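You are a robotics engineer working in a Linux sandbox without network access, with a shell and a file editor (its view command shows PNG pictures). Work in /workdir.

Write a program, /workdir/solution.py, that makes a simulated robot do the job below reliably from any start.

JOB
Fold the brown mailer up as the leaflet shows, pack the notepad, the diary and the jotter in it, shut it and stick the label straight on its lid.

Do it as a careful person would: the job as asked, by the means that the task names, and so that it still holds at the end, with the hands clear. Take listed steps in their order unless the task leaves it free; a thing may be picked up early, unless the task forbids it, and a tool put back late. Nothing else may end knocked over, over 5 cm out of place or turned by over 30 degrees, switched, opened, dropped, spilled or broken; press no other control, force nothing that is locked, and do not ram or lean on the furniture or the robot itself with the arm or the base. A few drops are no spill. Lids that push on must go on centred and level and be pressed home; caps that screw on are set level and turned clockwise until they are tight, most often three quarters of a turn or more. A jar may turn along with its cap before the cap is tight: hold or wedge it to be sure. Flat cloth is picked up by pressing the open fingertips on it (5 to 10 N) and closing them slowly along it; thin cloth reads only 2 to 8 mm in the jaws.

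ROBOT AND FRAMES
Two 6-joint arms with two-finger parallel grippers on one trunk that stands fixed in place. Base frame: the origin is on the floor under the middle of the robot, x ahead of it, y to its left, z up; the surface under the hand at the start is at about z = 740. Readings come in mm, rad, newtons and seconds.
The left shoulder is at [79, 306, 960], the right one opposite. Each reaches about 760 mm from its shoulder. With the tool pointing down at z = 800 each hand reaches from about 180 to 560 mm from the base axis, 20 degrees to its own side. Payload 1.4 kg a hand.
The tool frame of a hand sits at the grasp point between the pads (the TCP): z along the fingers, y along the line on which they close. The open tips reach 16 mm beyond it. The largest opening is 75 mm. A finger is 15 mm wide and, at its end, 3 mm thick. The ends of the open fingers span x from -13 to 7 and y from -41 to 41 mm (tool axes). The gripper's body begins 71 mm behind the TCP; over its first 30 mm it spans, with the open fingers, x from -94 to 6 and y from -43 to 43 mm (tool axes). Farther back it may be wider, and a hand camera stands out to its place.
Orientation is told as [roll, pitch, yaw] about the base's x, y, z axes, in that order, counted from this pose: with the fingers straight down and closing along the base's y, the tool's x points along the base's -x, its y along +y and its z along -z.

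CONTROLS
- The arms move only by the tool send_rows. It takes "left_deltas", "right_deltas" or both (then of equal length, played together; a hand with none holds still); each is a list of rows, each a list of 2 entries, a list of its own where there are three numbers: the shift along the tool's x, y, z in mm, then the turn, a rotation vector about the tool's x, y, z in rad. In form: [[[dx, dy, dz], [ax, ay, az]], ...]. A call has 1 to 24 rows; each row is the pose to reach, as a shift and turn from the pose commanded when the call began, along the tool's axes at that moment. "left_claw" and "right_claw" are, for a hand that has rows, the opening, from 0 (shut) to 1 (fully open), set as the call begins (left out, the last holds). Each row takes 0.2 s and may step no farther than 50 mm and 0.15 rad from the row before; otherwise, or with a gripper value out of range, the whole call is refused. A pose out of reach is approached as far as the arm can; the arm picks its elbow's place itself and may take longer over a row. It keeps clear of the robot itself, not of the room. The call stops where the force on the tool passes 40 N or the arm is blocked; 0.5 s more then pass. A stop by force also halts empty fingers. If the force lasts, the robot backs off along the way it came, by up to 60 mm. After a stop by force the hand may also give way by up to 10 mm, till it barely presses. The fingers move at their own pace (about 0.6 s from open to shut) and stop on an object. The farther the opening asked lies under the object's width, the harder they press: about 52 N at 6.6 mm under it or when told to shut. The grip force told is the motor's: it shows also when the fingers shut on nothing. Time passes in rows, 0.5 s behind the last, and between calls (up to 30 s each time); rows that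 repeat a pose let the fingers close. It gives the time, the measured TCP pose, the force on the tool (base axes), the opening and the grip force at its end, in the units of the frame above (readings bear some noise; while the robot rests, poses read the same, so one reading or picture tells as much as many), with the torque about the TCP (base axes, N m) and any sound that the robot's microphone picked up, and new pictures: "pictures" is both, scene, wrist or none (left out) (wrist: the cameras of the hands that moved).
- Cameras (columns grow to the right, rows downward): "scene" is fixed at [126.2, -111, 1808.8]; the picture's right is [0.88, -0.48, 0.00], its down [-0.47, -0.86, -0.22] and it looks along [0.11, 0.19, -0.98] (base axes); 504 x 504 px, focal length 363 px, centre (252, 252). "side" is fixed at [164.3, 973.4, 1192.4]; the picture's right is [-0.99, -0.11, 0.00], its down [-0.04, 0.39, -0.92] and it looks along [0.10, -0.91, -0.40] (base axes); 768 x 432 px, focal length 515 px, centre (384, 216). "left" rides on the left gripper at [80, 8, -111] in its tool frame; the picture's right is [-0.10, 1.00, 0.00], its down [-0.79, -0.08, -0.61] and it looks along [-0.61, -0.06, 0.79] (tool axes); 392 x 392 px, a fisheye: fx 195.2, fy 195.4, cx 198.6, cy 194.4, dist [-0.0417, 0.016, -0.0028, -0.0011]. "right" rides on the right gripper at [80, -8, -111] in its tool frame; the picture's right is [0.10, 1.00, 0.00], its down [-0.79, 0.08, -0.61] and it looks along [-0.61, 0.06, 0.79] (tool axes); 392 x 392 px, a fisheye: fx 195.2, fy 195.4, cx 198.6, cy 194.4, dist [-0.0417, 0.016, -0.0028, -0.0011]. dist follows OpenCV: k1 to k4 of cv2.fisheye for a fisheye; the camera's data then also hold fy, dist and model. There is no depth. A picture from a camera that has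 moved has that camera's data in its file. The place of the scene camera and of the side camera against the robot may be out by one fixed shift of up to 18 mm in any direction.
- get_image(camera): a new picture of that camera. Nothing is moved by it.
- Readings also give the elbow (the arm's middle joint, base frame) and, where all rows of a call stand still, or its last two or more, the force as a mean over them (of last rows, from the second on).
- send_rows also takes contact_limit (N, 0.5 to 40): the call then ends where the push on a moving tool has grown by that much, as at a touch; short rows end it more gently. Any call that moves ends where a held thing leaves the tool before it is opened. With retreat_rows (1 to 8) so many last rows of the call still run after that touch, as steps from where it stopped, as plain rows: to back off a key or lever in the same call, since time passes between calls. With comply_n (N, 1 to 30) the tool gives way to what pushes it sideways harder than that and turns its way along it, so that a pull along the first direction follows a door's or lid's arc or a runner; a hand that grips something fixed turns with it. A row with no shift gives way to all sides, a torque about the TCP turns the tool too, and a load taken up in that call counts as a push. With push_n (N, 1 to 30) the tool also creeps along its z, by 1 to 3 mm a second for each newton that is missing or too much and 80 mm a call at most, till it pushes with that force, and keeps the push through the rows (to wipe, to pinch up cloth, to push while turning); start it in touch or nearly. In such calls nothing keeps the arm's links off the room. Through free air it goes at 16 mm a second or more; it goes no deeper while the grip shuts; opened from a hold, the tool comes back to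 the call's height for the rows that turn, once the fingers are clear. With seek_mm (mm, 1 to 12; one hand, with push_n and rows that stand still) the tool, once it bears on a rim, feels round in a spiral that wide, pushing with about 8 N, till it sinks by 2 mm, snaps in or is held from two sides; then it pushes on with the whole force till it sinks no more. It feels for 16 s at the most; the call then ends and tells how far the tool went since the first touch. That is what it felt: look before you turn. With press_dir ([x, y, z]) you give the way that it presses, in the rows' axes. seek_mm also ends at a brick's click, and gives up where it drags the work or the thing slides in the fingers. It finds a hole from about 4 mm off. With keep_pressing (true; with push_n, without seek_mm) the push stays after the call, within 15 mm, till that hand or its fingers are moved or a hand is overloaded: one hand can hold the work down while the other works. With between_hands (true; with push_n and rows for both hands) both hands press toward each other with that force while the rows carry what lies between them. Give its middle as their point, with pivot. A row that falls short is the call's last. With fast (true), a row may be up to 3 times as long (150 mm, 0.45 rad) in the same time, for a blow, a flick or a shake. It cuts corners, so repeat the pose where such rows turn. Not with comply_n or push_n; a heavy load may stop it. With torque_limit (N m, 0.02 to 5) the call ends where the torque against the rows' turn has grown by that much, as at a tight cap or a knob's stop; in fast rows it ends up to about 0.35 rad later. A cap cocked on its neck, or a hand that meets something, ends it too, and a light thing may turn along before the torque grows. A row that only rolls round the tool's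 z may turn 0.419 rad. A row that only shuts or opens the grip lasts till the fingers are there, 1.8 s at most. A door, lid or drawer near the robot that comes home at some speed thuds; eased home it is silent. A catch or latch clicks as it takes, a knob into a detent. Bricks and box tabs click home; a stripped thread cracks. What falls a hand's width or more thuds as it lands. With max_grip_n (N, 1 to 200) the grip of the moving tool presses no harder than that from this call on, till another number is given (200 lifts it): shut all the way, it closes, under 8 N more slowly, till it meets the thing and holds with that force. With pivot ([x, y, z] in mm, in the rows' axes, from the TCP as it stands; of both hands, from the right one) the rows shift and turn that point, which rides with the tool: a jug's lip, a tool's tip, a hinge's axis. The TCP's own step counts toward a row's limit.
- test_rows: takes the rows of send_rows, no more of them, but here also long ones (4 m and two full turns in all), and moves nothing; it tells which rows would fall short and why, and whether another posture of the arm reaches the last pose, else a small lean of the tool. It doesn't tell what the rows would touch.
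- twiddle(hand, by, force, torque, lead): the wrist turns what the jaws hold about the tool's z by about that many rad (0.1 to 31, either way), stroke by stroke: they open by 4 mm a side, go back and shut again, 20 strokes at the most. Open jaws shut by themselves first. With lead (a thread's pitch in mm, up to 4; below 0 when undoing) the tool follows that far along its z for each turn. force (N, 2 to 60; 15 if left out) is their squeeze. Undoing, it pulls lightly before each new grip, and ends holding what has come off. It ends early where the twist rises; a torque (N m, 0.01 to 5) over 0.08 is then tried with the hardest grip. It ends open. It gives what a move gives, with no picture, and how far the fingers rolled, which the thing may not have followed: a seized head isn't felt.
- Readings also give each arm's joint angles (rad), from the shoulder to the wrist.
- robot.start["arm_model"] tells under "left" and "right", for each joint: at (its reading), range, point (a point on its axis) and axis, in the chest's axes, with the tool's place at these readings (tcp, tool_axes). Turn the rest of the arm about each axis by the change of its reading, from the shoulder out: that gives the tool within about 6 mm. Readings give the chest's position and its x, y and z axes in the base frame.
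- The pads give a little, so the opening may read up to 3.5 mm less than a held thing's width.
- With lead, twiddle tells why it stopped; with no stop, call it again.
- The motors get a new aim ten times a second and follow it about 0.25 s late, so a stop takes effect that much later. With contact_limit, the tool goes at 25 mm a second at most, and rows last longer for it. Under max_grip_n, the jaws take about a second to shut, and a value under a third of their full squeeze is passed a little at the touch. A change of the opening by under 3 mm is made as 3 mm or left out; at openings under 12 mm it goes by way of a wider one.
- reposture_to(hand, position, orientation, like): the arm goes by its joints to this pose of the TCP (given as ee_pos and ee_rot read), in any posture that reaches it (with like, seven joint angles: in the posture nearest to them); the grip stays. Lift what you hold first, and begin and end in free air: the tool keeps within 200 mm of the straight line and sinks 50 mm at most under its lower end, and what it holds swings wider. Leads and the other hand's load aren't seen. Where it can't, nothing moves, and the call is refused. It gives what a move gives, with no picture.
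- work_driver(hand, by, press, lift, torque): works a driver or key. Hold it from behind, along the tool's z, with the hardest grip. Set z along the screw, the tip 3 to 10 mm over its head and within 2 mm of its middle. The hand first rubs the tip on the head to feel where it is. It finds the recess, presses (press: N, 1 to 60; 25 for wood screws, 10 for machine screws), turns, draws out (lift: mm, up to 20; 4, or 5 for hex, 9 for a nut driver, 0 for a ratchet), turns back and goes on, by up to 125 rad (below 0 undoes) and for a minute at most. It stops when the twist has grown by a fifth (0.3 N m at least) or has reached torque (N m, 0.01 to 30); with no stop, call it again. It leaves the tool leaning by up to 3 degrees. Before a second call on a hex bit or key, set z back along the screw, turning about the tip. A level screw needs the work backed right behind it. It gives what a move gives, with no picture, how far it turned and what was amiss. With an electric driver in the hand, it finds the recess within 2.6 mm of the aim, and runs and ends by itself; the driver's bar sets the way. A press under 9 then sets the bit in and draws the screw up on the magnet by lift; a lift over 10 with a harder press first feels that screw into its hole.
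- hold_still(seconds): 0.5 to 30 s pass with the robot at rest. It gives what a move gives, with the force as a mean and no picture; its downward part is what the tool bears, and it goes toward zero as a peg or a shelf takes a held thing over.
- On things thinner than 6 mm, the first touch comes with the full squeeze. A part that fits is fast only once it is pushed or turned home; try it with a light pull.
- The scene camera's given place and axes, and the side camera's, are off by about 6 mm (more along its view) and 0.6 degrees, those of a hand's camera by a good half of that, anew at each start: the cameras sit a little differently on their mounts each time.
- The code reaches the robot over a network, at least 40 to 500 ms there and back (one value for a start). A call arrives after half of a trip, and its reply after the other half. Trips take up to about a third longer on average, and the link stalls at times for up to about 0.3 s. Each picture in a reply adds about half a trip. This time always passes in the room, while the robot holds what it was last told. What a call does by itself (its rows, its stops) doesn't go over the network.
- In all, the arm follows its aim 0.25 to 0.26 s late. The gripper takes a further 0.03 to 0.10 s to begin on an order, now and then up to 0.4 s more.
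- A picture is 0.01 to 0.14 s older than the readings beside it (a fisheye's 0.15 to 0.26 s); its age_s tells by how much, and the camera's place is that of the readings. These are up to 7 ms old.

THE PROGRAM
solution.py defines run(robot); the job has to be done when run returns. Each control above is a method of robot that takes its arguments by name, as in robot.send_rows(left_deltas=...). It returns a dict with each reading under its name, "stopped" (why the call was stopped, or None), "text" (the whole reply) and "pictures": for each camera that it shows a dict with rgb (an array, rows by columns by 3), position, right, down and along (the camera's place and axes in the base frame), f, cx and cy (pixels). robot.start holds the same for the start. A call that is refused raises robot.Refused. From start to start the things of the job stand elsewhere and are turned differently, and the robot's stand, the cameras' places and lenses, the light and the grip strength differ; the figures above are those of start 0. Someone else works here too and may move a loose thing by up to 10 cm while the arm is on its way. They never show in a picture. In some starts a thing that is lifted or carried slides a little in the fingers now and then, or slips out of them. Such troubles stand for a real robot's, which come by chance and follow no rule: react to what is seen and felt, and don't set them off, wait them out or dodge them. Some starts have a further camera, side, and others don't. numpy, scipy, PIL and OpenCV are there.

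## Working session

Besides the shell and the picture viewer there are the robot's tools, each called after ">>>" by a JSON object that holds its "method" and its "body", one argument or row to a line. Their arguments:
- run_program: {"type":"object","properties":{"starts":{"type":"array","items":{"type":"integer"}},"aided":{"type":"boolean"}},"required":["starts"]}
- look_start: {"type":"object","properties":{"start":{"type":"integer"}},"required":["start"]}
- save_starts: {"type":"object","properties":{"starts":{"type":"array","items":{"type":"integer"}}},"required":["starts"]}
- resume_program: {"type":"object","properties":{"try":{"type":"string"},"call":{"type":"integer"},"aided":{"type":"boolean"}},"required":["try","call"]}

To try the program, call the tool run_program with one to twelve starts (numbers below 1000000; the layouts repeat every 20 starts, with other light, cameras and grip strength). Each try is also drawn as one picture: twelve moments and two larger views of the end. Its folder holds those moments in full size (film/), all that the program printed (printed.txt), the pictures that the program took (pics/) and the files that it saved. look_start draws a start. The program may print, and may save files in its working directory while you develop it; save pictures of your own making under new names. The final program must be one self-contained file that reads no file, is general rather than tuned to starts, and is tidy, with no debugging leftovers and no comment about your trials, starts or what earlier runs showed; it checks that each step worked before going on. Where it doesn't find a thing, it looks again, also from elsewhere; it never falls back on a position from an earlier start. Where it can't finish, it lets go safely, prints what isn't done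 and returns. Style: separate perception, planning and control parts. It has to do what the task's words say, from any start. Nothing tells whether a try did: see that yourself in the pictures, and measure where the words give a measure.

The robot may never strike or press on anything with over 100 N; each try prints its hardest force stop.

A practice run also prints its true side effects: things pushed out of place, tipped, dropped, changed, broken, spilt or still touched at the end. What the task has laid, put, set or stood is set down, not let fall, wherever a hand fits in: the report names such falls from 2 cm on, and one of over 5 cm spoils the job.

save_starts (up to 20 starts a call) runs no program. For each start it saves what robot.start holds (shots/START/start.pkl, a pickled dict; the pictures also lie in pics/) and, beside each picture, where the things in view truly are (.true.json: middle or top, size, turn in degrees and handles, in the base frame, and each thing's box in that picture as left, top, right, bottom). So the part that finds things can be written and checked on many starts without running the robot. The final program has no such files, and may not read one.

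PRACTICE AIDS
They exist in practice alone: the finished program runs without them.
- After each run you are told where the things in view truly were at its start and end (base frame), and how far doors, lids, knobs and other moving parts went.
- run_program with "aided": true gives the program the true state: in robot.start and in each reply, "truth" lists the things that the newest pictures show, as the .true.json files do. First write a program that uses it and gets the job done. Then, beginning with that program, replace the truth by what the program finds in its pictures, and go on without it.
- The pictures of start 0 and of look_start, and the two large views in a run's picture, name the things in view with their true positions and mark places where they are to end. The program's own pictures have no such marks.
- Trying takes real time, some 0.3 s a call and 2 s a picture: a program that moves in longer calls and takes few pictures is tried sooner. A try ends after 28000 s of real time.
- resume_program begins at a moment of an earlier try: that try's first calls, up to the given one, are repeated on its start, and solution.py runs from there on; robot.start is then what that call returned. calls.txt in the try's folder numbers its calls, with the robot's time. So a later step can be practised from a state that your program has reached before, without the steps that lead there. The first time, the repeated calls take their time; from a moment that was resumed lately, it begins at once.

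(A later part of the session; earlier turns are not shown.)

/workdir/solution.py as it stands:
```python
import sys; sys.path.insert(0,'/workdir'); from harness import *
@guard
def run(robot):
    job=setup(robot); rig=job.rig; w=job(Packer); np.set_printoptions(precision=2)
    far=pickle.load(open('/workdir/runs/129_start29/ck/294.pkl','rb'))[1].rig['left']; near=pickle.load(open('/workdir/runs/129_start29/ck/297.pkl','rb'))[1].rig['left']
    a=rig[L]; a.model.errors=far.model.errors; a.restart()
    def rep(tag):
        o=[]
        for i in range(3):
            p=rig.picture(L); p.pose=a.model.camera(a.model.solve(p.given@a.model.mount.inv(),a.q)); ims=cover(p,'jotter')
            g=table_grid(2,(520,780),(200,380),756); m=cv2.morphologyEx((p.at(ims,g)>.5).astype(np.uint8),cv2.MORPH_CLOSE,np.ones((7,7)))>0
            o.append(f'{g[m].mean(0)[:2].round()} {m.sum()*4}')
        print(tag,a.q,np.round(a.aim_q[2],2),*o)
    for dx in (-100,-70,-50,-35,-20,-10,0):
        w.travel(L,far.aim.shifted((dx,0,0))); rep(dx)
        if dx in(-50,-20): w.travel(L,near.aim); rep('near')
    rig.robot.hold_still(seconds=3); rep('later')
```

```bash
cd /workdir && wc -l src/*.py && cat harness.py full.py build.py lg
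```

```text
   191 src/a_geometry.py
   149 src/b_arm.py
   204 src/c_vision.py
   305 src/d_scene.py
   219 src/e_planning.py
   195 src/f_control.py
   226 src/g_worker.py
   349 src/h_folder.py
   125 src/i_packer.py
   117 src/j_lid.py
   107 src/k_label.py
    35 src/l_run.py
  2222 total
import sys,pickle,glob,cv2,os,time,inspect,traceback,numpy as np
import lib
from lib import *
L,R=HANDS
class Job:
    def __init__(s,robot): s.rig=Rig(robot); s.scene=Scene(s.rig); s.offset=Pose(); s.tf={}; s.tb=None
    def __call__(s,W): return W(s.rig,s.scene)
class Rec:
    """dev wrapper: counts calls, logs, keeps pictures with truth"""
    def __init__(s,robot,n=0):
        s.rb=robot; s.start=robot.start; s.Refused=robot.Refused; s.n=n; s.T=[]; s.job=None; s.tag=''
    def _do(s,name,kw):
        if s.job is not None and name not in('get_image','test_rows'): dump(s.job,f'ck/{s.n}.pkl')
        r=getattr(s.rb,name)(**kw); s.n+=1; s.last=r
        for c,p in (r.get('pictures') or {}).items():
            cv2.imwrite(f'pics/p{s.n:03d}{s.tag}_{c}.png',p['rgb'][...,::-1])
            pickle.dump(dict(pic=p,truth=r.get('truth'),box=s.job.scene.box,folds=dict(s.job.scene.folds),where=stack()),open(f'pics/p{s.n:03d}_{c}.pkl','wb'))
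        if r.get('pictures'): s.T+=r.get('truth') or []
        if name=='send_rows':
            ex=[l for l in r['text'].split('\n') if l and not l.startswith(('time_s','left_','right_','chest','stops so far')) and 'allow a turn' not in l]
            if ex: print(f'   [{s.n}] {"/".join(stack()[:2])}:',' | '.join(ex)[:170])
        return r
    def __getattr__(s,name): return lambda **kw:s._do(name,kw)
SKIP={'move','grip','<lambda>','repeat','fold','attempt','_send','_do','picture','look','<listcomp>','send','stack','run','go','locate','_locate','flow','<genexpr>','<module>','w','snap','see'}
def stack(): return [f.function for f in inspect.stack(0) if f.function not in SKIP and f.filename.endswith(('lib.py','solution.py'))]
def dump(job,f):
    os.makedirs('ck',exist_ok=True); rec=job.rig.robot; job.rig.robot=None; pickle.dump((rec.n,job),open(f,'wb')); job.rig.robot=rec
J=[]
def setup(robot,resume=None):
    sys.stdout=open('log.txt','w',buffering=1); np.set_printoptions(precision=0,suppress=True,linewidth=200); os.makedirs('pics',exist_ok=True)
    if resume:
        f=f'ck/{resume[1]}' if isinstance(resume[1],int) else f'ck_{resume[1]}'
        n,job=pickle.load(open(glob.glob(f'/workdir/runs/{resume[0]}*/{f}.pkl')[0],'rb')); rec=Rec(robot,n); job.rig.robot=rec
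        for a in job.rig.arms.values(): a.__dict__.setdefault('adrift',False)
        job.scene.__dict__.setdefault('locked',set())
        print('resumed at',n,'off',round(np.linalg.norm(np.array(robot.start['left_ee_pos'])-job.rig['left'].reading.p),1))
    else:
        rec=Rec(robot); job=Job(rec)
    rec.job=job; J[:]=[job]
    return job
def guard(f):
    def run(robot):
        try: f(robot)
        except Exception as e:
            tb=traceback.extract_tb(e.__traceback__); print('EXC',type(e).__name__,str(e)[:160],[(t.name,t.lineno) for t in tb if t.name not in SKIP][-4:])
            if J:
                try: show(J[0],'at exc'); see(J[0],'exc',('side','scene','left','right'))
                except Exception as e2: print(e2)
        print('END')
    return run
def flow(job,first=0,last=99):
    for i,(name,W,step) in enumerate(STEPS):
        if first<=i<=last:
            print(f'== {i} {step.__name__} @{job.rig.robot.n}'); dump(job,f'ck_{i}.pkl'); step(job(W))
            if i==0: align(job); S=Stations(job.scene); print('  stations',S.raising.p[:2],S.folding.p[:2],S.rolling.p[:2],S.packing.p[:2])
    dump(job,f'ck_{min(last+1,len(STEPS))}.pkl'); print(f'== done @{job.rig.robot.n} cpu {time.process_time():.0f}')
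def show(job,tag='',hands=HANDS):
    o=[]; box=job.scene.box or Pose()
    for h in hands:
        a=job.rig[h]; B=box.inv(); t=B(a.tip(a.aim.point))
        o.append(f"{h[0]} {t} e{t-B(a.aim.place)} F{box.R.T@a.force} w{a.width:.0f}")
    print(f' [{job.rig.robot.n}] {tag}',' | '.join(o).replace('.','').replace('  ',' ').replace('[ ','['))
SH={'front wall':'front','back wall':'back','lid':'lid'}
for h in HANDS:
    for a,b in (('front ear','front ear'),('back ear','back ear'),('outer wall','outer'),('wall top','top'),('inner wall','inner'),('lid wing','wing')): SH[f'{h} {a}']=f'{h} {b}'
def tfolds(truth): return {SH.get(t['name'][13:],'tuck' if 'now' in t else None):t['now'] for t in truth or [] if 'now' in t}
def ab(n): return n if ' ' not in n else n[0].upper()+''.join(w[0] for w in n.split()[1:])
def brief(f): return ' '.join(f"{ab(n)}={a:.0f}" for n,a in sorted(f.items()))
CEN={'back':(88,0),'front':(-87.7,0),'lid':(174.2,0),'tuck':(257,0),'floor':(0,0)}
for h,s in SIDE.items():
    for n,c in (('back ear',(86.7,131)),('front ear',(-86.7,131)),('inner',(0,201.5)),('wing',(175.6,118.5)),('outer',(0,137.4)),('top',(0,169.8))): CEN[f'{h} {n}']=(c[0],s*c[1])
def tstate(T,box,folds):
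    seen=tfolds(T); miss=[n for n in CREASES if n not in seen]; obs={}
    for t in T:
        if 'now' in t: obs[SH.get(t['name'][13:],'tuck')]=t
        if t['name']=='brown mailer': obs['floor']=t
    def st(x): return Pose(box.p+x[:3],rot(x[3:6]*.01)@box.R),dict(seen,**{n:folds.get(n,0)+a for n,a in zip(miss,x[6:])})
    def res(x):
        B,f=st(x); P=panel_poses(f); r=[x[6:]*.01,x[:6]*1e-4]
        for n,t in obs.items():
            r.append((B@P[n])((*CEN[n],1.5))-t['centre']-vec(0,0,.5))
            if n!='floor': r.append(50*((B@P[n]).R@vec(*PANELS[n][2],0)-t['axis']))
        return np.concatenate(r)
    return st(least_squares(res,np.zeros(6+len(miss))).x)
def truth(job,T):
    """true box (model frame, as locate gives it), tilt, roll, folds seen"""
    B,f=tstate(T,job.offset.inv()@job.scene.box,job.tf); B=job.offset@B; v=B.R[:,1]; yaw=np.degrees(np.arctan2(-v[0],v[1]))
    u=rz(-yaw)@B.R[:,0]; tilt=np.degrees(np.arctan2(-u[2],u[0]))
    return on_table(*(B((59,0,1.5))[:2]-rz(yaw)[:2,0]*(59+1.5*np.sin(np.radians(tilt)))),yaw),tilt,np.degrees(np.arcsin(v[2])),f,tfolds(T)
def report(job,T,tag):
    if not tfolds(T): return print('  ',tag,'no truth')
    B,tilt,roll,f,seen=truth(job,T); sc=job.scene; e=B.inv()@sc.box
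    ch={n:a for n,a in seen.items() if abs(a-job.tf.get(n,0))>2.5}; job.tf={**job.tf,**seen}
    err={n:sc.folds[n] for n,a in seen.items() if abs(sc.folds[n]-a)>6}
    if abs(sc.folds['tilt']-tilt)>3: err['tilt']=sc.folds['tilt']
    print(f'  [{job.rig.robot.n}] {tag} ({B.p[0]:.0f},{B.p[1]:.0f},{B.yaw:.0f})'+(f' tilt{tilt:.0f}' if abs(tilt)>2 else '')+(f' roll{roll:.0f}' if abs(roll)>2 else ''),brief(ch),
          (f'ERR({e.p[0]:.0f},{e.p[1]:.0f},{e.yaw:.0f})' if np.linalg.norm(e.p)>2.5 or abs(e.yaw)>1.2 else ''),('THINKS '+brief(err)) if err and tag.startswith('loc') else '',f'm{sc.match:.2f}' if getattr(sc,'match',1)<.33 else '')
def see(job,tag,cams=('side','scene')):
    rec=job.rig.robot; rec.tag='_'+tag; rec.T=[]
    for c in cams:
        if c in job.rig.gains: rec.get_image(camera=c)
    rec.tag=''; report(job,rec.T,tag); return {t['name']:t for t in rec.T}
_loc=Scene.locate
def _locate(sc,*a,**k):
    rec=sc.rig.robot; rec.T=[]; _loc(sc,*a,**k)
    if rec.T: report(rec.job,rec.T,'loc '+(stack()+[''])[0])
Scene.locate=_locate
def align(job):
    rec=job.rig.robot; T=rec.T[-60:]
    if not T: return
    B,_=tstate(T,job.scene.box,{}); job.offset=job.scene.box@on_table(*B.p[:2],B.yaw).inv(); N={t['name']:t for t in rec.T}
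    print('  offset',(job.offset(B.p)-B.p)[:2],round(job.offset.yaw,1),'errs',[thing(job,N,n,p) for n,p in {**job.scene.books,'label':job.scene.label}.items()])
def thing(job,N,n,p):
    if n not in N: return '?'
    t=N[n]; d=p.p-job.offset(t['centre']); return f"{d[0]:.0f},{d[1]:.0f},{wrap(p.yaw-t['yaw']-job.offset.yaw-90*(n=='label'),180):.0f}"
_sight=Packer.sight
def sight(w,book,*a):
    rec=w.rig.robot; rec.T=[]; before=w.scene.books[book]; r=_sight(w,book,*a); p=w.scene.books[book]
    print(f'  [{rec.n}] {stack()[0]} {book} {p.p[:2]} {p.yaw:.0f} moved {np.linalg.norm(p.p-before.p):.0f} err',thing(rec.job,{t['name']:t for t in rec.T},book,p)); return r
Packer.sight=sight
_pk=Packer.lies_packed
def packed(w,book,layer):
    rec=w.rig.robot; rec.T=[]; r=_pk(w,book,layer); N={t['name']:t for t in rec.T}; t=N.get(book)
    print(f'  [{rec.n}] packed {book}',r,t and (w.box.inv()(rec.job.offset(t['centre'])),round(wrap(t['yaw']-w.box.yaw-90,180)),t['tilt'])); return r
Packer.lies_packed=packed
def label(job,tag,cams=('scene','side','left')):
    t=see(job,tag,cams).get('label'); B=job.scene.box
    print('     label',t and (B.inv()(job.offset(t['centre'])),round(t['yaw']+90-B.yaw,1),t.get('tilt')))
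_fr=lib.fit_rectangle
def fr(P,pose,size):
    r=_fr(P,pose,size); e=pose.inv()@r[0]; print(f'  [{J[0].rig.robot.n}] rect {stack()[0]} ({e.p[0]:.1f},{e.p[1]:.1f},{e.yaw:.1f}) drop {r[1]:.2f}',*[('true',pose.inv()(J[0].offset(t['centre']))) for t in (J[0].rig.robot.T[-40:])[::-1] if t['name']=='label'][:1]) if J else 0; return r
lib.fit_rectangle=fr
_pl=Labeller.plan
def pl(w):
    h,s=_pl(w); print('   hold',h.tilt,h.swing,h.flip,'station',s.p[:2],round(s.yaw),'label',w.scene.label.p[:2],round(w.scene.label.yaw)) if J else 0; return h,s
Labeller.plan=pl
WATCH={}   # function name -> cameras to look with after each move
_mv=Rig._send
def send(rig,plan,claws,options,*a):
    st=stack()
    try: _mv(rig,plan,claws,options,*a)
    finally:
        hit=[n for n in st if n in WATCH]
        if hit:
            show(rig.robot.job,st[0])
            if WATCH[hit[0]]: see(rig.robot.job,st[0],WATCH[hit[0]])
Rig._send=send

def _binit(e,*a):
    Exception.__init__(e,*a)
    if J: print('   BLOCKED',str(a[0])[:70],'/'.join([n for n in stack() if n not in('_binit','commands','route')][:2]))
Blocked.__init__=_binit
import sys; sys.path.insert(0,'/workdir'); from harness import *
@guard
def run(robot):
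    job=setup(robot)
    flow(job); label(job,'end')
import glob,sys
s=''.join(open(f).read() for f in sorted(glob.glob('/workdir/src/*.py')))
open('/workdir/lib.py','w').write(s)
if 'final' in sys.argv: open('/workdir/solution.py','w').write(s)
#!/bin/bash
# lg RUN [tail lines]
for d in /workdir/runs/$1*/; do echo "#### $(basename $d)"; tail -n ${2:-500} $d/log.txt | sed -E 's/ +$//; s/  +/ /g'; done
```

```bash
cd /workdir && cat src/a_geometry.py src/b_arm.py
```

```text
"""Fold a roll-end mailer, pack three books into it, shut it and label it.

Lengths are in mm and angles in degrees unless a name says otherwise.  The
mailer's frame has its origin under the middle of the floor panel, u toward
the lid, v to the left and z up.
"""
import re
from contextlib import suppress

import cv2
import numpy as np
from scipy import ndimage
from scipy.optimize import least_squares, minimize
from scipy.spatial.transform import Rotation

# =============================================================================
# Geometry
# =============================================================================

TABLE_Z = 740.0
HANDS = LEFT, RIGHT = "left", "right"
SIDE = {"left": 1, "right": -1}
OTHER = {"left": "right", "right": "left"}
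TOOL_DOWN = np.diag([-1.0, 1.0, -1.0])


def vec(*a):
    return np.array(a, float)


def unit(v):
    return np.asarray(v, float) / np.linalg.norm(v)


def rot(w):
    """Rotation matrix of a rotation vector (rad)."""
    x, y, z = w
    angle = (x * x + y * y + z * z) ** 0.5
    if angle < 1e-12:
        return np.eye(3)
    k = np.array([[0, -z, y], [z, 0, -x], [-y, x, 0]]) / angle
    return np.eye(3) + np.sin(angle) * k + (1 - np.cos(angle)) * (k @ k)


def rotvec(matrix):
    return Rotation.from_matrix(matrix).as_rotvec()


def rx(deg):
    return rot((np.radians(deg), 0, 0))


def ry(deg):
    return rot((0, np.radians(deg), 0))


def rz(deg):
    return rot((0, 0, np.radians(deg)))


def wrap(deg, period=360.0):
    return (deg + period / 2) % period - period / 2


class Pose:
    """A rigid motion: a rotation R, then a shift p."""

    def __init__(self, p=(0, 0, 0), R=None):
        self.p = np.array(p, float)
        self.R = np.eye(3) if R is None else R

    def __matmul__(self, other):
        return Pose(self.p + self.R @ other.p, self.R @ other.R)

    def __call__(self, points):
        return np.asarray(points, float) @ self.R.T + self.p

    def inv(self):
        return Pose(-self.R.T @ self.p, self.R.T)

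    def shifted(self, d):
        return Pose(self.p + d, self.R)

    def toward(self, other, share):
        turn = rotvec(self.R.T @ other.R)
        return Pose(self.p + share * (other.p - self.p), self.R @ rot(share * turn))

    def gap(self, other):
        """Distance (mm) and angle (rad) to another pose."""
        return np.linalg.norm(other.p - self.p), np.linalg.norm(rotvec(self.R.T @ other.R))

    @property
    def yaw(self):
        return np.degrees(np.arctan2(self.R[1, 0], self.R[0, 0]))


def on_table(x, y, yaw):
    return Pose((x, y, TABLE_Z), rz(yaw))


def about(point, R):
    """A turn about an axis through a point."""
    return Pose(point - R @ point, R)


# ---- The die-cut blank ------------------------------------------------------

CARD = 3.0


def arc(u, v, radius, start, end, n=6):
    return [(u + radius * np.cos(a), v + radius * np.sin(a)) for a in np.radians(np.linspace(start, end, n))]


def both_sides(half):
    return half + [(u, -v) for u, v in reversed(half)]


def die_cut():
    """name -> (parent, a point of its crease, the crease's axis, outline), parents first."""
    panels = {
        "floor": (None, None, None, both_sides([(-59, 108.2), (59, 108.2)])),
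        "front": ("floor", (-59, 0), (0, 1),
                  both_sides([(-106.5, 0.01), (-107.8, 5), (-111.5, 8.7), (-116.5, 10), (-116.5, 105), (-59, 105)])),
        "back": ("floor", (59, 0), (0, -1), both_sides([(59, 105), (117, 105)])),
        "lid": ("back", (117, 0), (0, -1), both_sides([(117, 97.5), (231, 97.5)])),
        "tuck": ("lid", (231, 0), (0, -1), both_sides([(231, 92.5)] + arc(263.5, 72.5, 20, 90, 0))),
    }
    ear = [(61.5, 105), (61.5, 155), (65, 159.5), (100, 159.5), (114, 135), (115, 105)]
    flaps = {
        "front ear": ("front", 105, [(-u, v) for u, v in ear]),
        "back ear": ("back", 105, ear),
        "outer": ("floor", 108.2, [(-59, 108.2), (-59, 166.3), (59, 166.3), (59, 108.2)]),
        "top": ("outer", 166.3, [(-56, 166.3), (-56, 173.2), (56, 173.2), (56, 166.3)]),
        "inner": ("top", 173.2, [(-56, 173.2), (-53, 228.5), (53, 228.5), (56, 173.2)]),
        "wing": ("lid", 97.5, [(119.5, 97.5), (125, 113), (135, 126), (150, 137), (169, 146), (207.5, 146),
                               (225, 97.5)]),
    }
    for hand, s in SIDE.items():
        for name, (parent, v, outline) in flaps.items():
            parent = f"{hand} {parent}" if parent in flaps else parent
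            panels[f"{hand} {name}"] = (parent, (0, s * v), (s, 0), [(a, s * b) for a, b in outline])
    return panels


PANELS = die_cut()
CREASES = [name for name in PANELS if name != "floor"]
LOCKED_SIDE = {"front ear": 90.0, "back ear": 90.0, "outer": 90.0, "top": 82.0, "inner": 98.0}


def panel_poses(folds, floor=Pose()):
    """Where each panel's flat coordinates go at these crease angles."""
    poses = {}
    for name, (parent, point, axis, _) in PANELS.items():
        if parent is None:
            poses[name] = floor
            continue
        poses[name] = poses[parent]
        if folds.get(name):
            R, pivot = rot(np.radians(folds[name]) * vec(*axis, 0)), vec(*point, CARD / 2)
            poses[name] = poses[parent] @ Pose(pivot - R @ pivot, R)
    return poses


def rectangle(size):
    return np.asarray(size[:2]) / 2 * np.array([(1, 1), (-1, 1), (-1, -1), (1, -1)])


def laid(pose, points):
    """Points of a pose's xy plane in the base frame."""
    return np.asarray(points, float) @ pose.R[:, :2].T + pose.p


def outline_samples(outline, spacing):
    """Points along a polygon, with the outward normal at each."""
    corners = np.array(outline, float)
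    following = np.roll(corners, -1, 0)
    sense = np.sign(np.sum(corners[:, 0] * following[:, 1] - corners[:, 1] * following[:, 0]))
    points, normals = [], []
    for a, b in zip(corners, following):
        length = np.linalg.norm(b - a)
        count = int(round(length / spacing))
        for i in range(count):
            points.append(a + (b - a) * (i + 0.5) / count)
            normals.append(sense * vec(b[1] - a[1], a[0] - b[0]) / length)
    return np.array(points), np.array(normals)


def tipped(box, tilt):
    """The mailer's pose when its floor is raised by tilt about the back crease."""
    return box @ about(vec(59, 0, 0), ry(tilt))


# =============================================================================
# The arm's model
# =============================================================================

JOINTS = [0, 1, 3, 4, 5, 6]                                  # the third listed joint is a dummy
STIFFNESS = vec(80, 80, 80, 12, 12, 12)                      # N m / rad
FRICTION = np.radians([0.26, 0.75, 0.55, 0.42, 0.44, 0.40])  # how far a moving joint trails its aim
JOINT_MARGIN = vec(0.03, 0.03, 0.25, 0.03, 0.03, 0.03)       # rad kept from the ends of the ranges
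TIP = vec(2, 0, 16)                                          # the shut fingertips in the tool's frame
FULL_OPENING = 75.0
NO_FORCE = (0, 0, 0)


def camera_mount(hand):
    s = SIDE[hand]
    axes = np.column_stack([(-0.097 * s, 0.9953, 0), (-0.7875, -0.0767 * s, -0.6115), (-0.6086, -0.0595 * s, 0.7913)])
    return Pose((80.3, 7.9 * s, -111.3), Rotation.from_matrix(axes).as_matrix())


def nudge(x):
    """A small rigid motion from three shifts and three turns."""
    return Pose(x[:3], rot(np.radians(x[3:6])))


class ArmModel:
    """Kinematics of one arm, as its motors tell it and, after calibration, as it truly is.

    errors: joint offsets (6), camera mount (6), arm base (6), sag under gravity (5).
    """

    ERROR_MEAN = np.r_[np.zeros(16), -0.8, 0, 0.05, 0.04, 0.25, 0.5, 0.4]
    ERROR_SIGMA = np.r_[[1.5] * 6, [3.0] * 3, [0.4] * 3, [4.0] * 3, 1.0, 1.5, 0.5, 0.03, 0.05, 0.15, 0.4, 0.3]

    def __init__(self, start, hand):
        model = start["arm_model"][hand]
        chest = Pose(start["chest position"], np.array(start["chest axes"], float).T)
        self.at = np.array(model["at"])[JOINTS]
        self.low, self.high = np.array(model["range"])[JOINTS].T
        self.points = chest(np.array(model["point"])[JOINTS])
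        self.axes = np.array([unit(a) for a in np.array(model["axis"])[JOINTS]]) @ chest.R.T
        self.home = chest @ Pose(model["tcp"], Rotation.from_matrix(np.array(model["tool_axes"]).T).as_matrix())
        self.mount = camera_mount(hand)
        self.errors = self.ERROR_MEAN.copy()

    def chain(self, q):
        """The tool's pose, and a point on and the direction of each joint's axis."""
        R, shift = np.eye(3), np.zeros(3)
        points, axes = np.empty((6, 3)), np.empty((6, 3))
        for i in range(6):
            points[i], axes[i] = R @ self.points[i] + shift, R @ self.axes[i]
            R = R @ rot(self.axes[i] * (q[i] - self.at[i]))
            shift = points[i] - R @ self.points[i]
        return Pose(shift, R) @ self.home, points, axes

    def told(self, q):
        return self.chain(q)[0]

    def gravity_torque(self, q):
        tool, points, axes = self.chain(q)
        centres = np.array([points[0], (points[1] + points[2]) / 2, (points[2] + points[3]) / 2,
                            points[4], points[5], tool((-40, 0, -85))])
        weights = np.triu(np.ones((6, 6))) * vec(0, 1.3, 1.0, 0.45, 0.4, 0.7) * 9.81e-3
        lever = weights @ centres - weights.sum(1)[:, None] * points
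        return lever[:, 0] * axes[:, 1] - lever[:, 1] * axes[:, 0]

    def true(self, q, errors=None, torque=None):
        e = self.errors if errors is None else errors
        torque = self.gravity_torque(q) if torque is None else torque
        sag = np.r_[0, e[18:22] * torque[1:5], e[22] * np.tanh(torque[5] / 0.05)]
        base = Pose(self.points[0]) @ nudge(e[12:18]) @ Pose(-self.points[0])
        return base @ self.told(q + np.radians(e[:6] + sag))

    def camera(self, q, errors=None, torque=None):
        e = self.errors if errors is None else errors
        return self.true(q, e, torque) @ self.mount @ nudge(e[6:12])

    def solve(self, target, seed, forward=None, margin=0.0, point=(0, 0, 0), weight=200.0):
        """Joint angles that bring the tool nearest to a pose; a turn of one rad counts as `weight` mm at `point`."""
        q, low, high = np.array(seed, float), self.low + margin, self.high - margin
        for _ in range(40):
            tool, points, axes = self.chain(q)
            now = forward(q) if forward else tool
            miss = np.r_[target(point) - now(point), weight * rotvec(target.R @ now.R.T)]
            J = np.hstack([np.cross(axes, tool(point) - points), weight * axes]).T
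            for _ in range(3):
                step = J.T @ np.linalg.solve(J @ J.T + 25 * np.eye(6), miss)
                at_limit = (q <= low) & (step < 0) | (q >= high) & (step > 0)
                if not at_limit.any():
                    break
                J = J * ~at_limit
            if np.abs(step).max() < 1e-4:
                break
            q = np.clip(q + step * min(1.0, 0.4 / np.abs(step).max()), low, high)
        return q

    def follow(self, aim, seed, leeway):
        """Joint angles for an aim, the hand turned by up to `leeway` (rad) if need be; None if there are none."""
        for weight in (200.0, 30.0):
            q = self.solve(aim.pose, seed, self.true, JOINT_MARGIN, aim.point, weight)
            shift, turn = Pose(self.true(q)(aim.point), self.true(q).R).gap(Pose(aim.place, aim.R))
            if shift < (0.3 if weight > 100 else 2.0) and turn < leeway:
                return q
        return None

    def reach(self, aim, leeway=0.03):
        """The same, from whichever posture it takes."""
        heading = np.arctan2(*(aim.place - self.points[0])[1::-1])
        seeds = [self.solve(aim.pose, (heading, 0.4, 1.6, 1.0, 1.57, roll), margin=JOINT_MARGIN) for roll in (-1.0, 1.0)]
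        return self.follow(aim, min(seeds, key=lambda q: np.dot(self.told(q).gap(aim.pose), (1, 200))), leeway)

    def give(self, q, aim):
        """How far the soft joints must be aimed beyond q to exert the aim's force."""
        tool, points, axes = self.chain(q)
        return np.cross(axes, tool(aim.point) - points) @ aim.force * 1e-3 / STIFFNESS


def hand_axes(yaw=0.0, forward=0.0, left=0.0):
    """The tool turned by yaw about the vertical, its fingers then swung forward and to the left."""
    swing = np.radians(vec(left, -forward, 0))
    return rot(swing) @ rz(yaw) @ TOOL_DOWN


def fingertip(opening):
    """The tip of the finger on the tool's +y side (-y for a negative opening)."""
    return TIP + (0, opening / 2, 0)


class Aim:
    """Where a point of the tool shall be, how the tool is turned, and what force it shall exert there."""

    def __init__(self, place, R, force=NO_FORCE, point=TIP):
        self.place, self.force, self.point = (np.array(a, float) for a in (place, force, point))
        self.R = R

    @property
    def pose(self):
        return Pose(self.place - self.R @ self.point, self.R)

    def toward(self, other, share):
        here = Pose(self.pose(other.point), self.R).toward(Pose(other.place, other.R), share)
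        return Aim(here.p, here.R, self.force + share * (other.force - self.force), other.point)

    def shifted(self, d, force=None):
        return Aim(self.place + d, self.R, self.force if force is None else force, self.point)

    def relaxed(self):
        return self.shifted(0, NO_FORCE)
```

```bash
cd /workdir && cat src/e_planning.py
```

```text
# =============================================================================
# Planning
# =============================================================================

class Block:
    """A box-shaped part of space, by the pose of its middle and its size."""

    def __init__(self, pose, size):
        self.inverse, self.half = pose.inv(), np.asarray(size) / 2

    def distance(self, points):
        """How far each point is outside it; negative inside."""
        beyond = np.abs(self.inverse(points)) - self.half
        return np.linalg.norm(beyond.clip(0), axis=-1) + beyond.max(-1).clip(max=0)


def patch(near, far, right, left):
    """A rectangle of table in the mailer's frame, with all that is above it."""
    return Block(Pose(((near + far) / 2, (right + left) / 2, 0)), (far - near, left - right, 2000))


ROBOT_PLATE = Block(Pose((0, 0, 830)), (330, 900, 60))
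BLANK_PATCHES = [patch(-117, 117, -160, 160), patch(-59, 59, -231, 231), patch(117, 231, -146, 146),
                 patch(231, 284, -92, 92)]
# Where the left hand comes lower than a book's top, and where the right hand comes lower than the feeder's.
SPATULA_PATCHES = [patch(60, 240, 0, 215)]
FOLDING_PATCHES = [patch(-120, 0, -160, 0), patch(-85, 0, -200, 0), patch(-55, 25, -283, 0), patch(0, 195, -252, 0)]
BOX_PATCHES = [patch(-70, 120, -160, 0)]


def footprint(pose, size):
    return laid(pose, outline_samples(rectangle(size), 12.0)[0])


def clearance(patches, poses, points):
    """How far a set of points (or each of many sets) stays from patches that ride through these poses."""
    return np.min([p.distance(pose.inv()(points)).min(-1) for pose in poses for p in patches], axis=0)


def sweep(*poses):
    return [a.toward(b, share) for a, b in zip(poses, poses[1:]) for share in np.linspace(0, 1, 6)]


def hand_points(opening):
    """Points on the gripper and its camera, in the tool's frame."""
    finger = ((5, 16, 3), (-9, 16, 3), (5, 0, 8), (-20, 0, 8), (-40, -20, 13), (-65, -40, 19), (-94, -55, 23), (5, -55, 23))
    points = [(x, side * (opening / 2 + y), z) for x, z, thick in finger for y in (0, thick) for side in (1, -1)]
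    points += [(x, y, z) for x in (-94, -44, 6) for y in (-43, 43) for z in (-71, -88)]
    points += [(x, y, z) for x in (-75, -17) for y in (-25, 25) for z in (-140, -190)]
    points += [(x, y, z) for x in (68, 103) for y in (-26, 26) for z in (-100, -136)]
    return np.array(points, float)


def feasible(model, aims, opening, obstacles=(), margin=4.0):
    """Whether the arm can take all these aims, its hand clear of the robot and of the obstacles."""
    points = np.vstack([aim.pose(hand_points(opening)) for aim in aims])
    return (min(block.distance(points).min() for block in (ROBOT_PLATE, *obstacles)) > margin
            and all(model.reach(aim) is not None for aim in aims))


def plan_press(model, hand, places):
    """How to turn a hand so that its fingertips can press on each of these places; None if it cannot."""
    for yaw, forward, inward in ((0, 5, 10), (0, 25, 10), (0, 45, 5), (-80, 0, 15), (-80, -15, 15)):
        R = hand_axes(SIDE[hand] * yaw, forward, -SIDE[hand] * inward)
        if feasible(model, [Aim(place + (0, 0, z), R) for place in places for z in (0, 50)], 0):
            return R
    return None


class Stations:
    """Where the mailer stands for each stage: in easy reach of both hands and clear of the feeder and the leaflet."""

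    def __init__(self, scene):
        self.feeder, self.table = footprint(scene.feeder, FEEDER), scene.table
        self.folding = self._beside_feeder(390, 5, FOLDING_PATCHES, 150)
        self.rolling = self._beside_feeder(400, -3, BOX_PATCHES, 80)
        self.packing = self._beside_feeder(360, 0, BOX_PATCHES, 80)
        for x in range(335, 304, -5):
            self.raising = self._beside_feeder(x, 5, BLANK_PATCHES, 130, self.folding)
            if self._far_room([self.raising]) > 12:
                break

    def _beside_feeder(self, x, yaw, patches, limit, then=None):
        for y in range(0, limit + 1, 5):
            pose = on_table(x, y, yaw)
            if clearance(patches, sweep(pose, then or pose), self.feeder) > 12:
                break
        return pose

    def _far_room(self, poses):
        edge = np.linspace((284, -92), (284, 92), 9)
        return min(self.table.room(laid(pose, edge)).min() for pose in poses)

    def route(self, blank):
        """The poses through which the flat blank is slid to where its walls are raised."""
        def cost(via):
            poses = sweep(blank, via, self.raising)
            tight = max(14 - clearance(BLANK_PATCHES, poses[1:], self.feeder), 0) + max(8 - self._far_room(poses[1:]), 0)
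            return 10 * tight + np.linalg.norm(via.p - middle.p) + 2 * abs(via.yaw - middle.yaw)

        middle = blank.toward(self.raising, 0.5)
        return [min((on_table(*middle.p[:2] + (dx, dy), yaw) for dx in (0, -25) for dy in (0, 25, 50)
                     for yaw in (middle.yaw, blank.yaw, self.raising.yaw)), key=cost), self.raising]

    def room_for_books(self, blank, points):
        """How far sets of points are from all that the mailer and the hands will pass over."""
        poses = sweep(blank, *self.route(blank), self.folding, self.rolling)
        return np.minimum(clearance(BLANK_PATCHES, poses, points),
                          clearance(SPATULA_PATCHES, [self.raising, self.folding], points))


# ---- Books -------------------------------------------------------------------

BOOK_GRIP = TIP - (5, 0, 0)


def book_block(pose):
    return Block(pose @ Pose((0, 0, -BOOK[2] / 2)), BOOK)


def book_aim(book, lean, height, force=NO_FORCE):
    """The hand astride a book's middle, its fingertips this high over the book's underside."""
    return Aim(book((0, 0, height - BOOK[2])), book.R @ hand_axes(0, lean, 0), force, BOOK_GRIP)


def plan_grasp(model, book, others):
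    """The book's pose, turned the way the hand takes it, and the hand's lean; None if it cannot be taken there."""
    turns = sorted((book @ Pose(R=rz(turn)) for turn in (0, 180)), key=lambda pose: abs(wrap(pose.yaw + 45)))
    for lean in (10, 0, 20):
        for pose in turns:
            aims = [book_aim(pose, lean, height) for height in (4, 50, 110)]
            if feasible(model, aims, FULL_OPENING, map(book_block, others)):
                return pose, lean
    return None


def plan_slide(model, book, others, table, room):
    """Where to slide a book so that it is out of the way and easy to take, and how to turn the hand for it.

    room(points) tells how far sets of points are from what must stay free, at the goal and on the way.
    """
    goals = table_grid(15, (270, 530), (120, 620), book.p[2]).reshape(-1, 3)
    outline = footprint(book, BOOK) - book.p
    at_goal = goals[:, None] + outline
    on_way = np.concatenate([book.p + share * (goals[:, None] - book.p) + outline for share in (0.2, 0.4, 0.6, 0.8)], 1)
    lacking = (24 - room(at_goal, True)).clip(0) + (8 - room(on_way, False)).clip(0) + (25 - table.room(at_goal).min(1)).clip(0)
    for block in map(book_block, others):
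        lacking += (36 - block.distance(at_goal - (0, 0, 8)).min(1)).clip(0) / 2
        lacking += (8 - block.distance(on_way - (0, 0, 8)).min(1)).clip(0)
    order = np.argsort(20 * lacking + np.linalg.norm(goals - book.p, axis=1))
    for i in order[:40]:
        if plan_grasp(model, Pose(goals[i], book.R), others):
            R = plan_press(model, LEFT, (book.p, goals[i]))
            if R is not None:
                return goals[i], R, lacking[i]
    return None


# ---- Label -------------------------------------------------------------------

LABEL_PLACE = Pose((2, -20, 60))        # the label's middle on the shut lid, as the leaflet shows it


class LabelHold:
    """A way for the right hand to hold the label's near end between its pads.

    The pads' plane is tilted from the vertical; within it the fingers are swung sideways, either finger below.
    """

    PINCH = -31.0           # where the fingertips are, along the label from its middle

    def __init__(self, tilt, swing, flip):
        self.tilt, self.swing, self.flip = tilt, swing, flip
        length, slope = LABEL[0] / 2 - self.PINCH, np.radians(90 - tilt)
        self.landing = vec(LABEL[0] / 2 + 3 - length * np.cos(slope), 3 + length * np.sin(slope))

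    def aim(self, label, along, up, opening=0.0):
        """The lower fingertip at this place on the middle line of a label that lies at this pose."""
        R = label.R @ ry(-self.tilt) @ rx(self.swing) @ hand_axes(90 * self.flip)
        return Aim(label((along, 0, up)), R, point=fingertip(self.flip * opening))

    def over(self, label, height):
        """The label's far end this high over where it is to land."""
        return self.aim(label, *self.landing + (0, height))

    def descent(self, label):
        return [self.aim(label, *place) for place in np.linspace(self.landing, (self.PINCH + 1, 7), 4)]

    def carried(self, tool):
        """The pose of the label as it stands out straight from the fingers of a hand at this pose."""
        R = tool.R @ self.aim(Pose(), 0, 0).R.T @ ry(90 - self.tilt)
        return Pose(tool(TIP), R) @ Pose((-self.PINCH, 0, 0))

    def taking(self, label):
        return [self.aim(label, *place, 40) for place in ((-62, 40), (-58, -16), (self.PINCH, -16), (-42, 75))]

    def laying(self, box):
        label = box @ LABEL_PLACE
        return [self.over(label, 33), *self.descent(label), self.aim(label, -72, 10, 14), self.aim(label, -62, 80, 14)]


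def label_holds(model, scene):
    """The holds in which the label can be taken from its feeder, the flattest and straightest first."""
    feeder = Block(scene.feeder, FEEDER)
    holds = [LabelHold(tilt, swing, flip) for tilt in (50, 42, 35) for swing in range(-45, 46, 15) for flip in (1, -1)]
    for hold in sorted(holds, key=lambda hold: abs(hold.swing) - 2 * hold.tilt):
        aims = hold.taking(scene.label)
        if feeder.distance(aims[2].pose(hand_points(40))[2:]).min() > -3 and feasible(model, aims, 40):
            yield hold


def label_stations(scene):
    """Where the shut mailer may be slid to be labelled, the nearest first."""
    box, feeder = scene.box, footprint(scene.feeder, FEEDER)
    moves = [on_table(x, box.p[1] + dy, yaw) for x in (360, 400, 440) for dy in (0, 50, 100) for yaw in (0, 20, 40, 60, -20)]
    moves.sort(key=lambda pose: np.dot(box.gap(pose), (1, 150)))
    return [box] + [pose for pose in moves if clearance([patch(-62, 62, -110, 110)], sweep(box, pose)[1:], feeder) > 12]
```

```bash
cd /workdir && cat src/f_control.py
```

```text
# =============================================================================
# Control
# =============================================================================

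class Failed(Exception):
    """A step did not work."""


class Blocked(Failed):
    """A move was stopped or fell short."""


class Arm:
    """One arm's state: what was read last, what is aimed at and what was commanded for it."""

    LEEWAY = 0.35       # rad by which the hand may be turned otherwise than aimed, at the edge of its reach
    LEAD = 108.0        # mm by which the command may lie beyond the hand; with more, the arm counts as blocked

    def __init__(self, start, hand):
        self.hand = hand
        self.model = ArmModel(start, hand)
        self.q = self.model.at.copy()
        self.read(start)
        self.restart()

    def read(self, reply):
        h = self.hand
        R = Rotation.from_euler("xyz", reply[f"{h}_ee_rot"]).as_matrix() @ TOOL_DOWN
        self.reading = Pose(reply[f"{h}_ee_pos"], R)
        self.q = self.model.solve(self.reading, np.array(reply[f"{h}_joint angles"])[JOINTS])
        self.width = reply[f"{h}_width"]
        self.force = np.array(reply[f"{h}_ft_force"], float)

    def restart(self):
        """Take the arm's present place as its aim and its command."""
        self.command = self.reading
        self.aim_q, self.slack = self.q.copy(), np.zeros(6)
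        self.aim = Aim(self.tip(), self.pose.R)
        self.adrift = False         # whether the command is known only roughly

    def advance(self, rows, short):
        """Note that these rows have been run, the last one but for so many mm."""
        before = rows[-2][3] if len(rows) > 1 else self.command
        self.aim, self.aim_q, self.slack, command = rows[-1]
        self.command = command.toward(before, min(1.0, short / (command.gap(before)[0] + 1e-6)))

    @property
    def pose(self):
        return self.model.true(self.q)

    def tip(self, point=TIP):
        return self.pose(point)

    def route(self, aim):
        """Aims on the straight line to this one, the hand turning the way that its joints allow."""
        goal, start = self.model.reach(aim, self.LEEWAY), self.aim.pose(aim.point)
        if goal is None:
            raise Blocked(f"the {self.hand} hand cannot reach {aim.place.round()}")
        return [Aim(start + share * (aim.place - start), self.model.true(self.aim_q + share * (goal - self.aim_q)).R,
                    point=aim.point) for share in (0.25, 0.5, 0.75)] + [aim]

    def commands(self, aims):
        """For each aim: the joints it needs, the lead against their friction, and the pose to command."""
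        q, slack, out = self.aim_q, self.slack, []
        for aim in aims:
            new = self.model.follow(aim, q, self.LEEWAY)
            if new is None:
                raise Blocked(f"the {self.hand} hand cannot reach {aim.place.round()}")
            slack = np.clip(slack + (new - q) / np.radians(0.2), -1, 1)
            q = new
            give = self.model.give(q, aim)
            lead = self.model.told(q).gap(self.model.told(q + give))[0]
            joints = q + FRICTION * slack + give * min(1.0, self.LEAD / (lead + 1e-6))
            out.append((aim, q, slack, self.model.told(np.clip(joints, self.model.low, self.model.high))))
        return out

    def deltas(self, rows):
        """Rows as the robot takes them: from the pose commanded now."""
        steps = [self.command.inv() @ row[3] for row in rows]
        return [[step.p.tolist(), rotvec(step.R).tolist()] for step in steps]


class Rig:
    """Both arms, moved by true poses and forces."""

    ROW_TIME, ROW_SHIFT, ROW_TURN, ROWS = 0.2, 48.0, 0.145, 24

    def __init__(self, robot):
        self.robot = robot
        self.arms = {hand: Arm(robot.start, hand) for hand in HANDS}
        self.gains = {name: white_balance(data["rgb"]) for name, data in robot.start["pictures"].items()}
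        self.clicks = 0

    def __getitem__(self, hand):
        return self.arms[hand]

    def picture(self, camera):
        return Picture(camera, self.robot.get_image(camera=camera)["pictures"][camera], self.gains[camera])

    def move(self, paths, speed=200.0, claws=None, rest=0, loose=False, **options):
        """Run the hands together through their lists of aims.

        Claws are openings in mm; loose tells that the work may come loose in the fingers without harm.
        """
        paths = {h: p if isinstance(p, list) else [p] for h, p in paths.items()}
        rows = self._rows(paths, speed)
        plan = {h: self[h].commands(aims + aims[-1:] * rest) for h, aims in rows.items()}
        holders = [h for h, path in paths.items() if len(paths) > 1 and self[h].aim.force.any()
                   and all(np.allclose(aim.place, self[h].aim.place) for aim in path)]
        self._send(plan, claws or {}, options, [f"({h} hand)" for h in holders] + ["left the tool"] * loose)

    def grip(self, hand, opening, rows=3, **options):
        arm = self[hand]
        self._send({hand: [(arm.aim, arm.aim_q, arm.slack, arm.command)] * rows}, {hand: opening}, options)

    def can_follow(self, hand, aims):
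        """Whether the robot finds the way through these aims in reach and clear of its own body."""
        arm = self[hand]
        try:
            rows = arm.commands(self._rows({hand: arm.route(aims[0]) + aims[1:]}, 200.0)[hand])
        except Blocked:
            return False
        rows = [rows[i] for i in np.unique(np.linspace(0, len(rows) - 1, self.ROWS).round().astype(int))]
        return "every row is in reach" in self.robot.test_rows(**{f"{hand}_deltas": arm.deltas(rows)})["text"]

    def settle(self, hand):
        """In free air: command a hand to where it is, so that its command is known exactly again."""
        arm = self[hand]
        there = arm.reading
        turn = Rotation.from_matrix(there.R @ TOOL_DOWN).as_euler("xyz")
        reply = self.robot.reposture_to(hand=hand, position=there.p.tolist(), orientation=turn.tolist(),
                                        like=np.insert(arm.q, 2, 0.0).tolist())
        arm.read(reply)
        arm.restart()
        if not reply["stopped"]:
            arm.command = there

    def _rows(self, paths, speed):
        rows = {h: [] for h in paths}
        now = {h: self[h].aim for h in paths}
        for leg in range(max(map(len, paths.values()))):
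            goals = {h: path[min(leg, len(path) - 1)] for h, path in paths.items()}
            count = 1
            for h, goal in goals.items():
                shift, turn = Pose(now[h].pose(goal.point), now[h].R).gap(Pose(goal.place, goal.R))
                count = max(count, shift / min(speed * self.ROW_TIME, 40.0), turn / 0.12,
                            np.linalg.norm(goal.force - now[h].force) / 3.0)
            count = int(np.ceil(count))
            for h, goal in goals.items():
                rows[h] += [now[h].toward(goal, (i + 1) / count) for i in range(count)]
            now = goals
        return rows

    def _split_long_rows(self, plan):
        last = {h: self[h].command for h in plan}
        out = {h: [] for h in plan}
        for row in zip(*plan.values()):
            row = dict(zip(plan, row))
            gaps = np.array([last[h].gap(row[h][3]) for h in plan])
            count = max(1, int(np.ceil((gaps / (self.ROW_SHIFT, self.ROW_TURN)).max())))
            for h in plan:
                out[h] += [row[h][:3] + (last[h].toward(row[h][3], (i + 1) / count),) for i in range(count)]
                last[h] = row[h][3]
        return out

    def _send(self, plan, claws, options, harmless=(), resumes=3):
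        """Send the rows; after a stop that is told in one of the harmless words, go on with the rest of them."""
        plan = self._split_long_rows(plan)
        for first in range(0, len(next(iter(plan.values()))), self.ROWS):
            call = dict(options)
            for h, rows in plan.items():
                call[f"{h}_deltas"] = self[h].deltas(rows[first:first + self.ROWS])
                if h in claws:
                    call[f"{h}_claw"] = float(np.clip(claws[h] / FULL_OPENING, 0, 1))
            reply = self.robot.send_rows(**call)
            self.clicks += reply["text"].count("click")
            for arm in self.arms.values():
                arm.read(reply)
            if reply["stopped"]:
                for h in plan:
                    self[h].restart()
                row = re.search(r"row (\d+)", reply["stopped"])
                if not (row and resumes and any(words in reply["stopped"] for words in harmless)):
                    raise Blocked(reply["stopped"])
                rest = {h: rows[first + int(row[1]) - 1:] for h, rows in plan.items()}
                return self._send(rest, claws, options, harmless, resumes - 1)
            short = re.search(r"(left|right) hand out of reach.*?row (\d+).*?short by ([\d.]+) mm", reply["text"])
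            for h, rows in plan.items():
                done = rows[first:first + (int(short[2]) if short else self.ROWS)]
                self[h].advance(done, float(short[3]) if short and h == short[1] else 0.0)
                self[h].adrift |= bool(short)
            if short:
                raise Blocked(f"the {short[1]} hand falls short")
```

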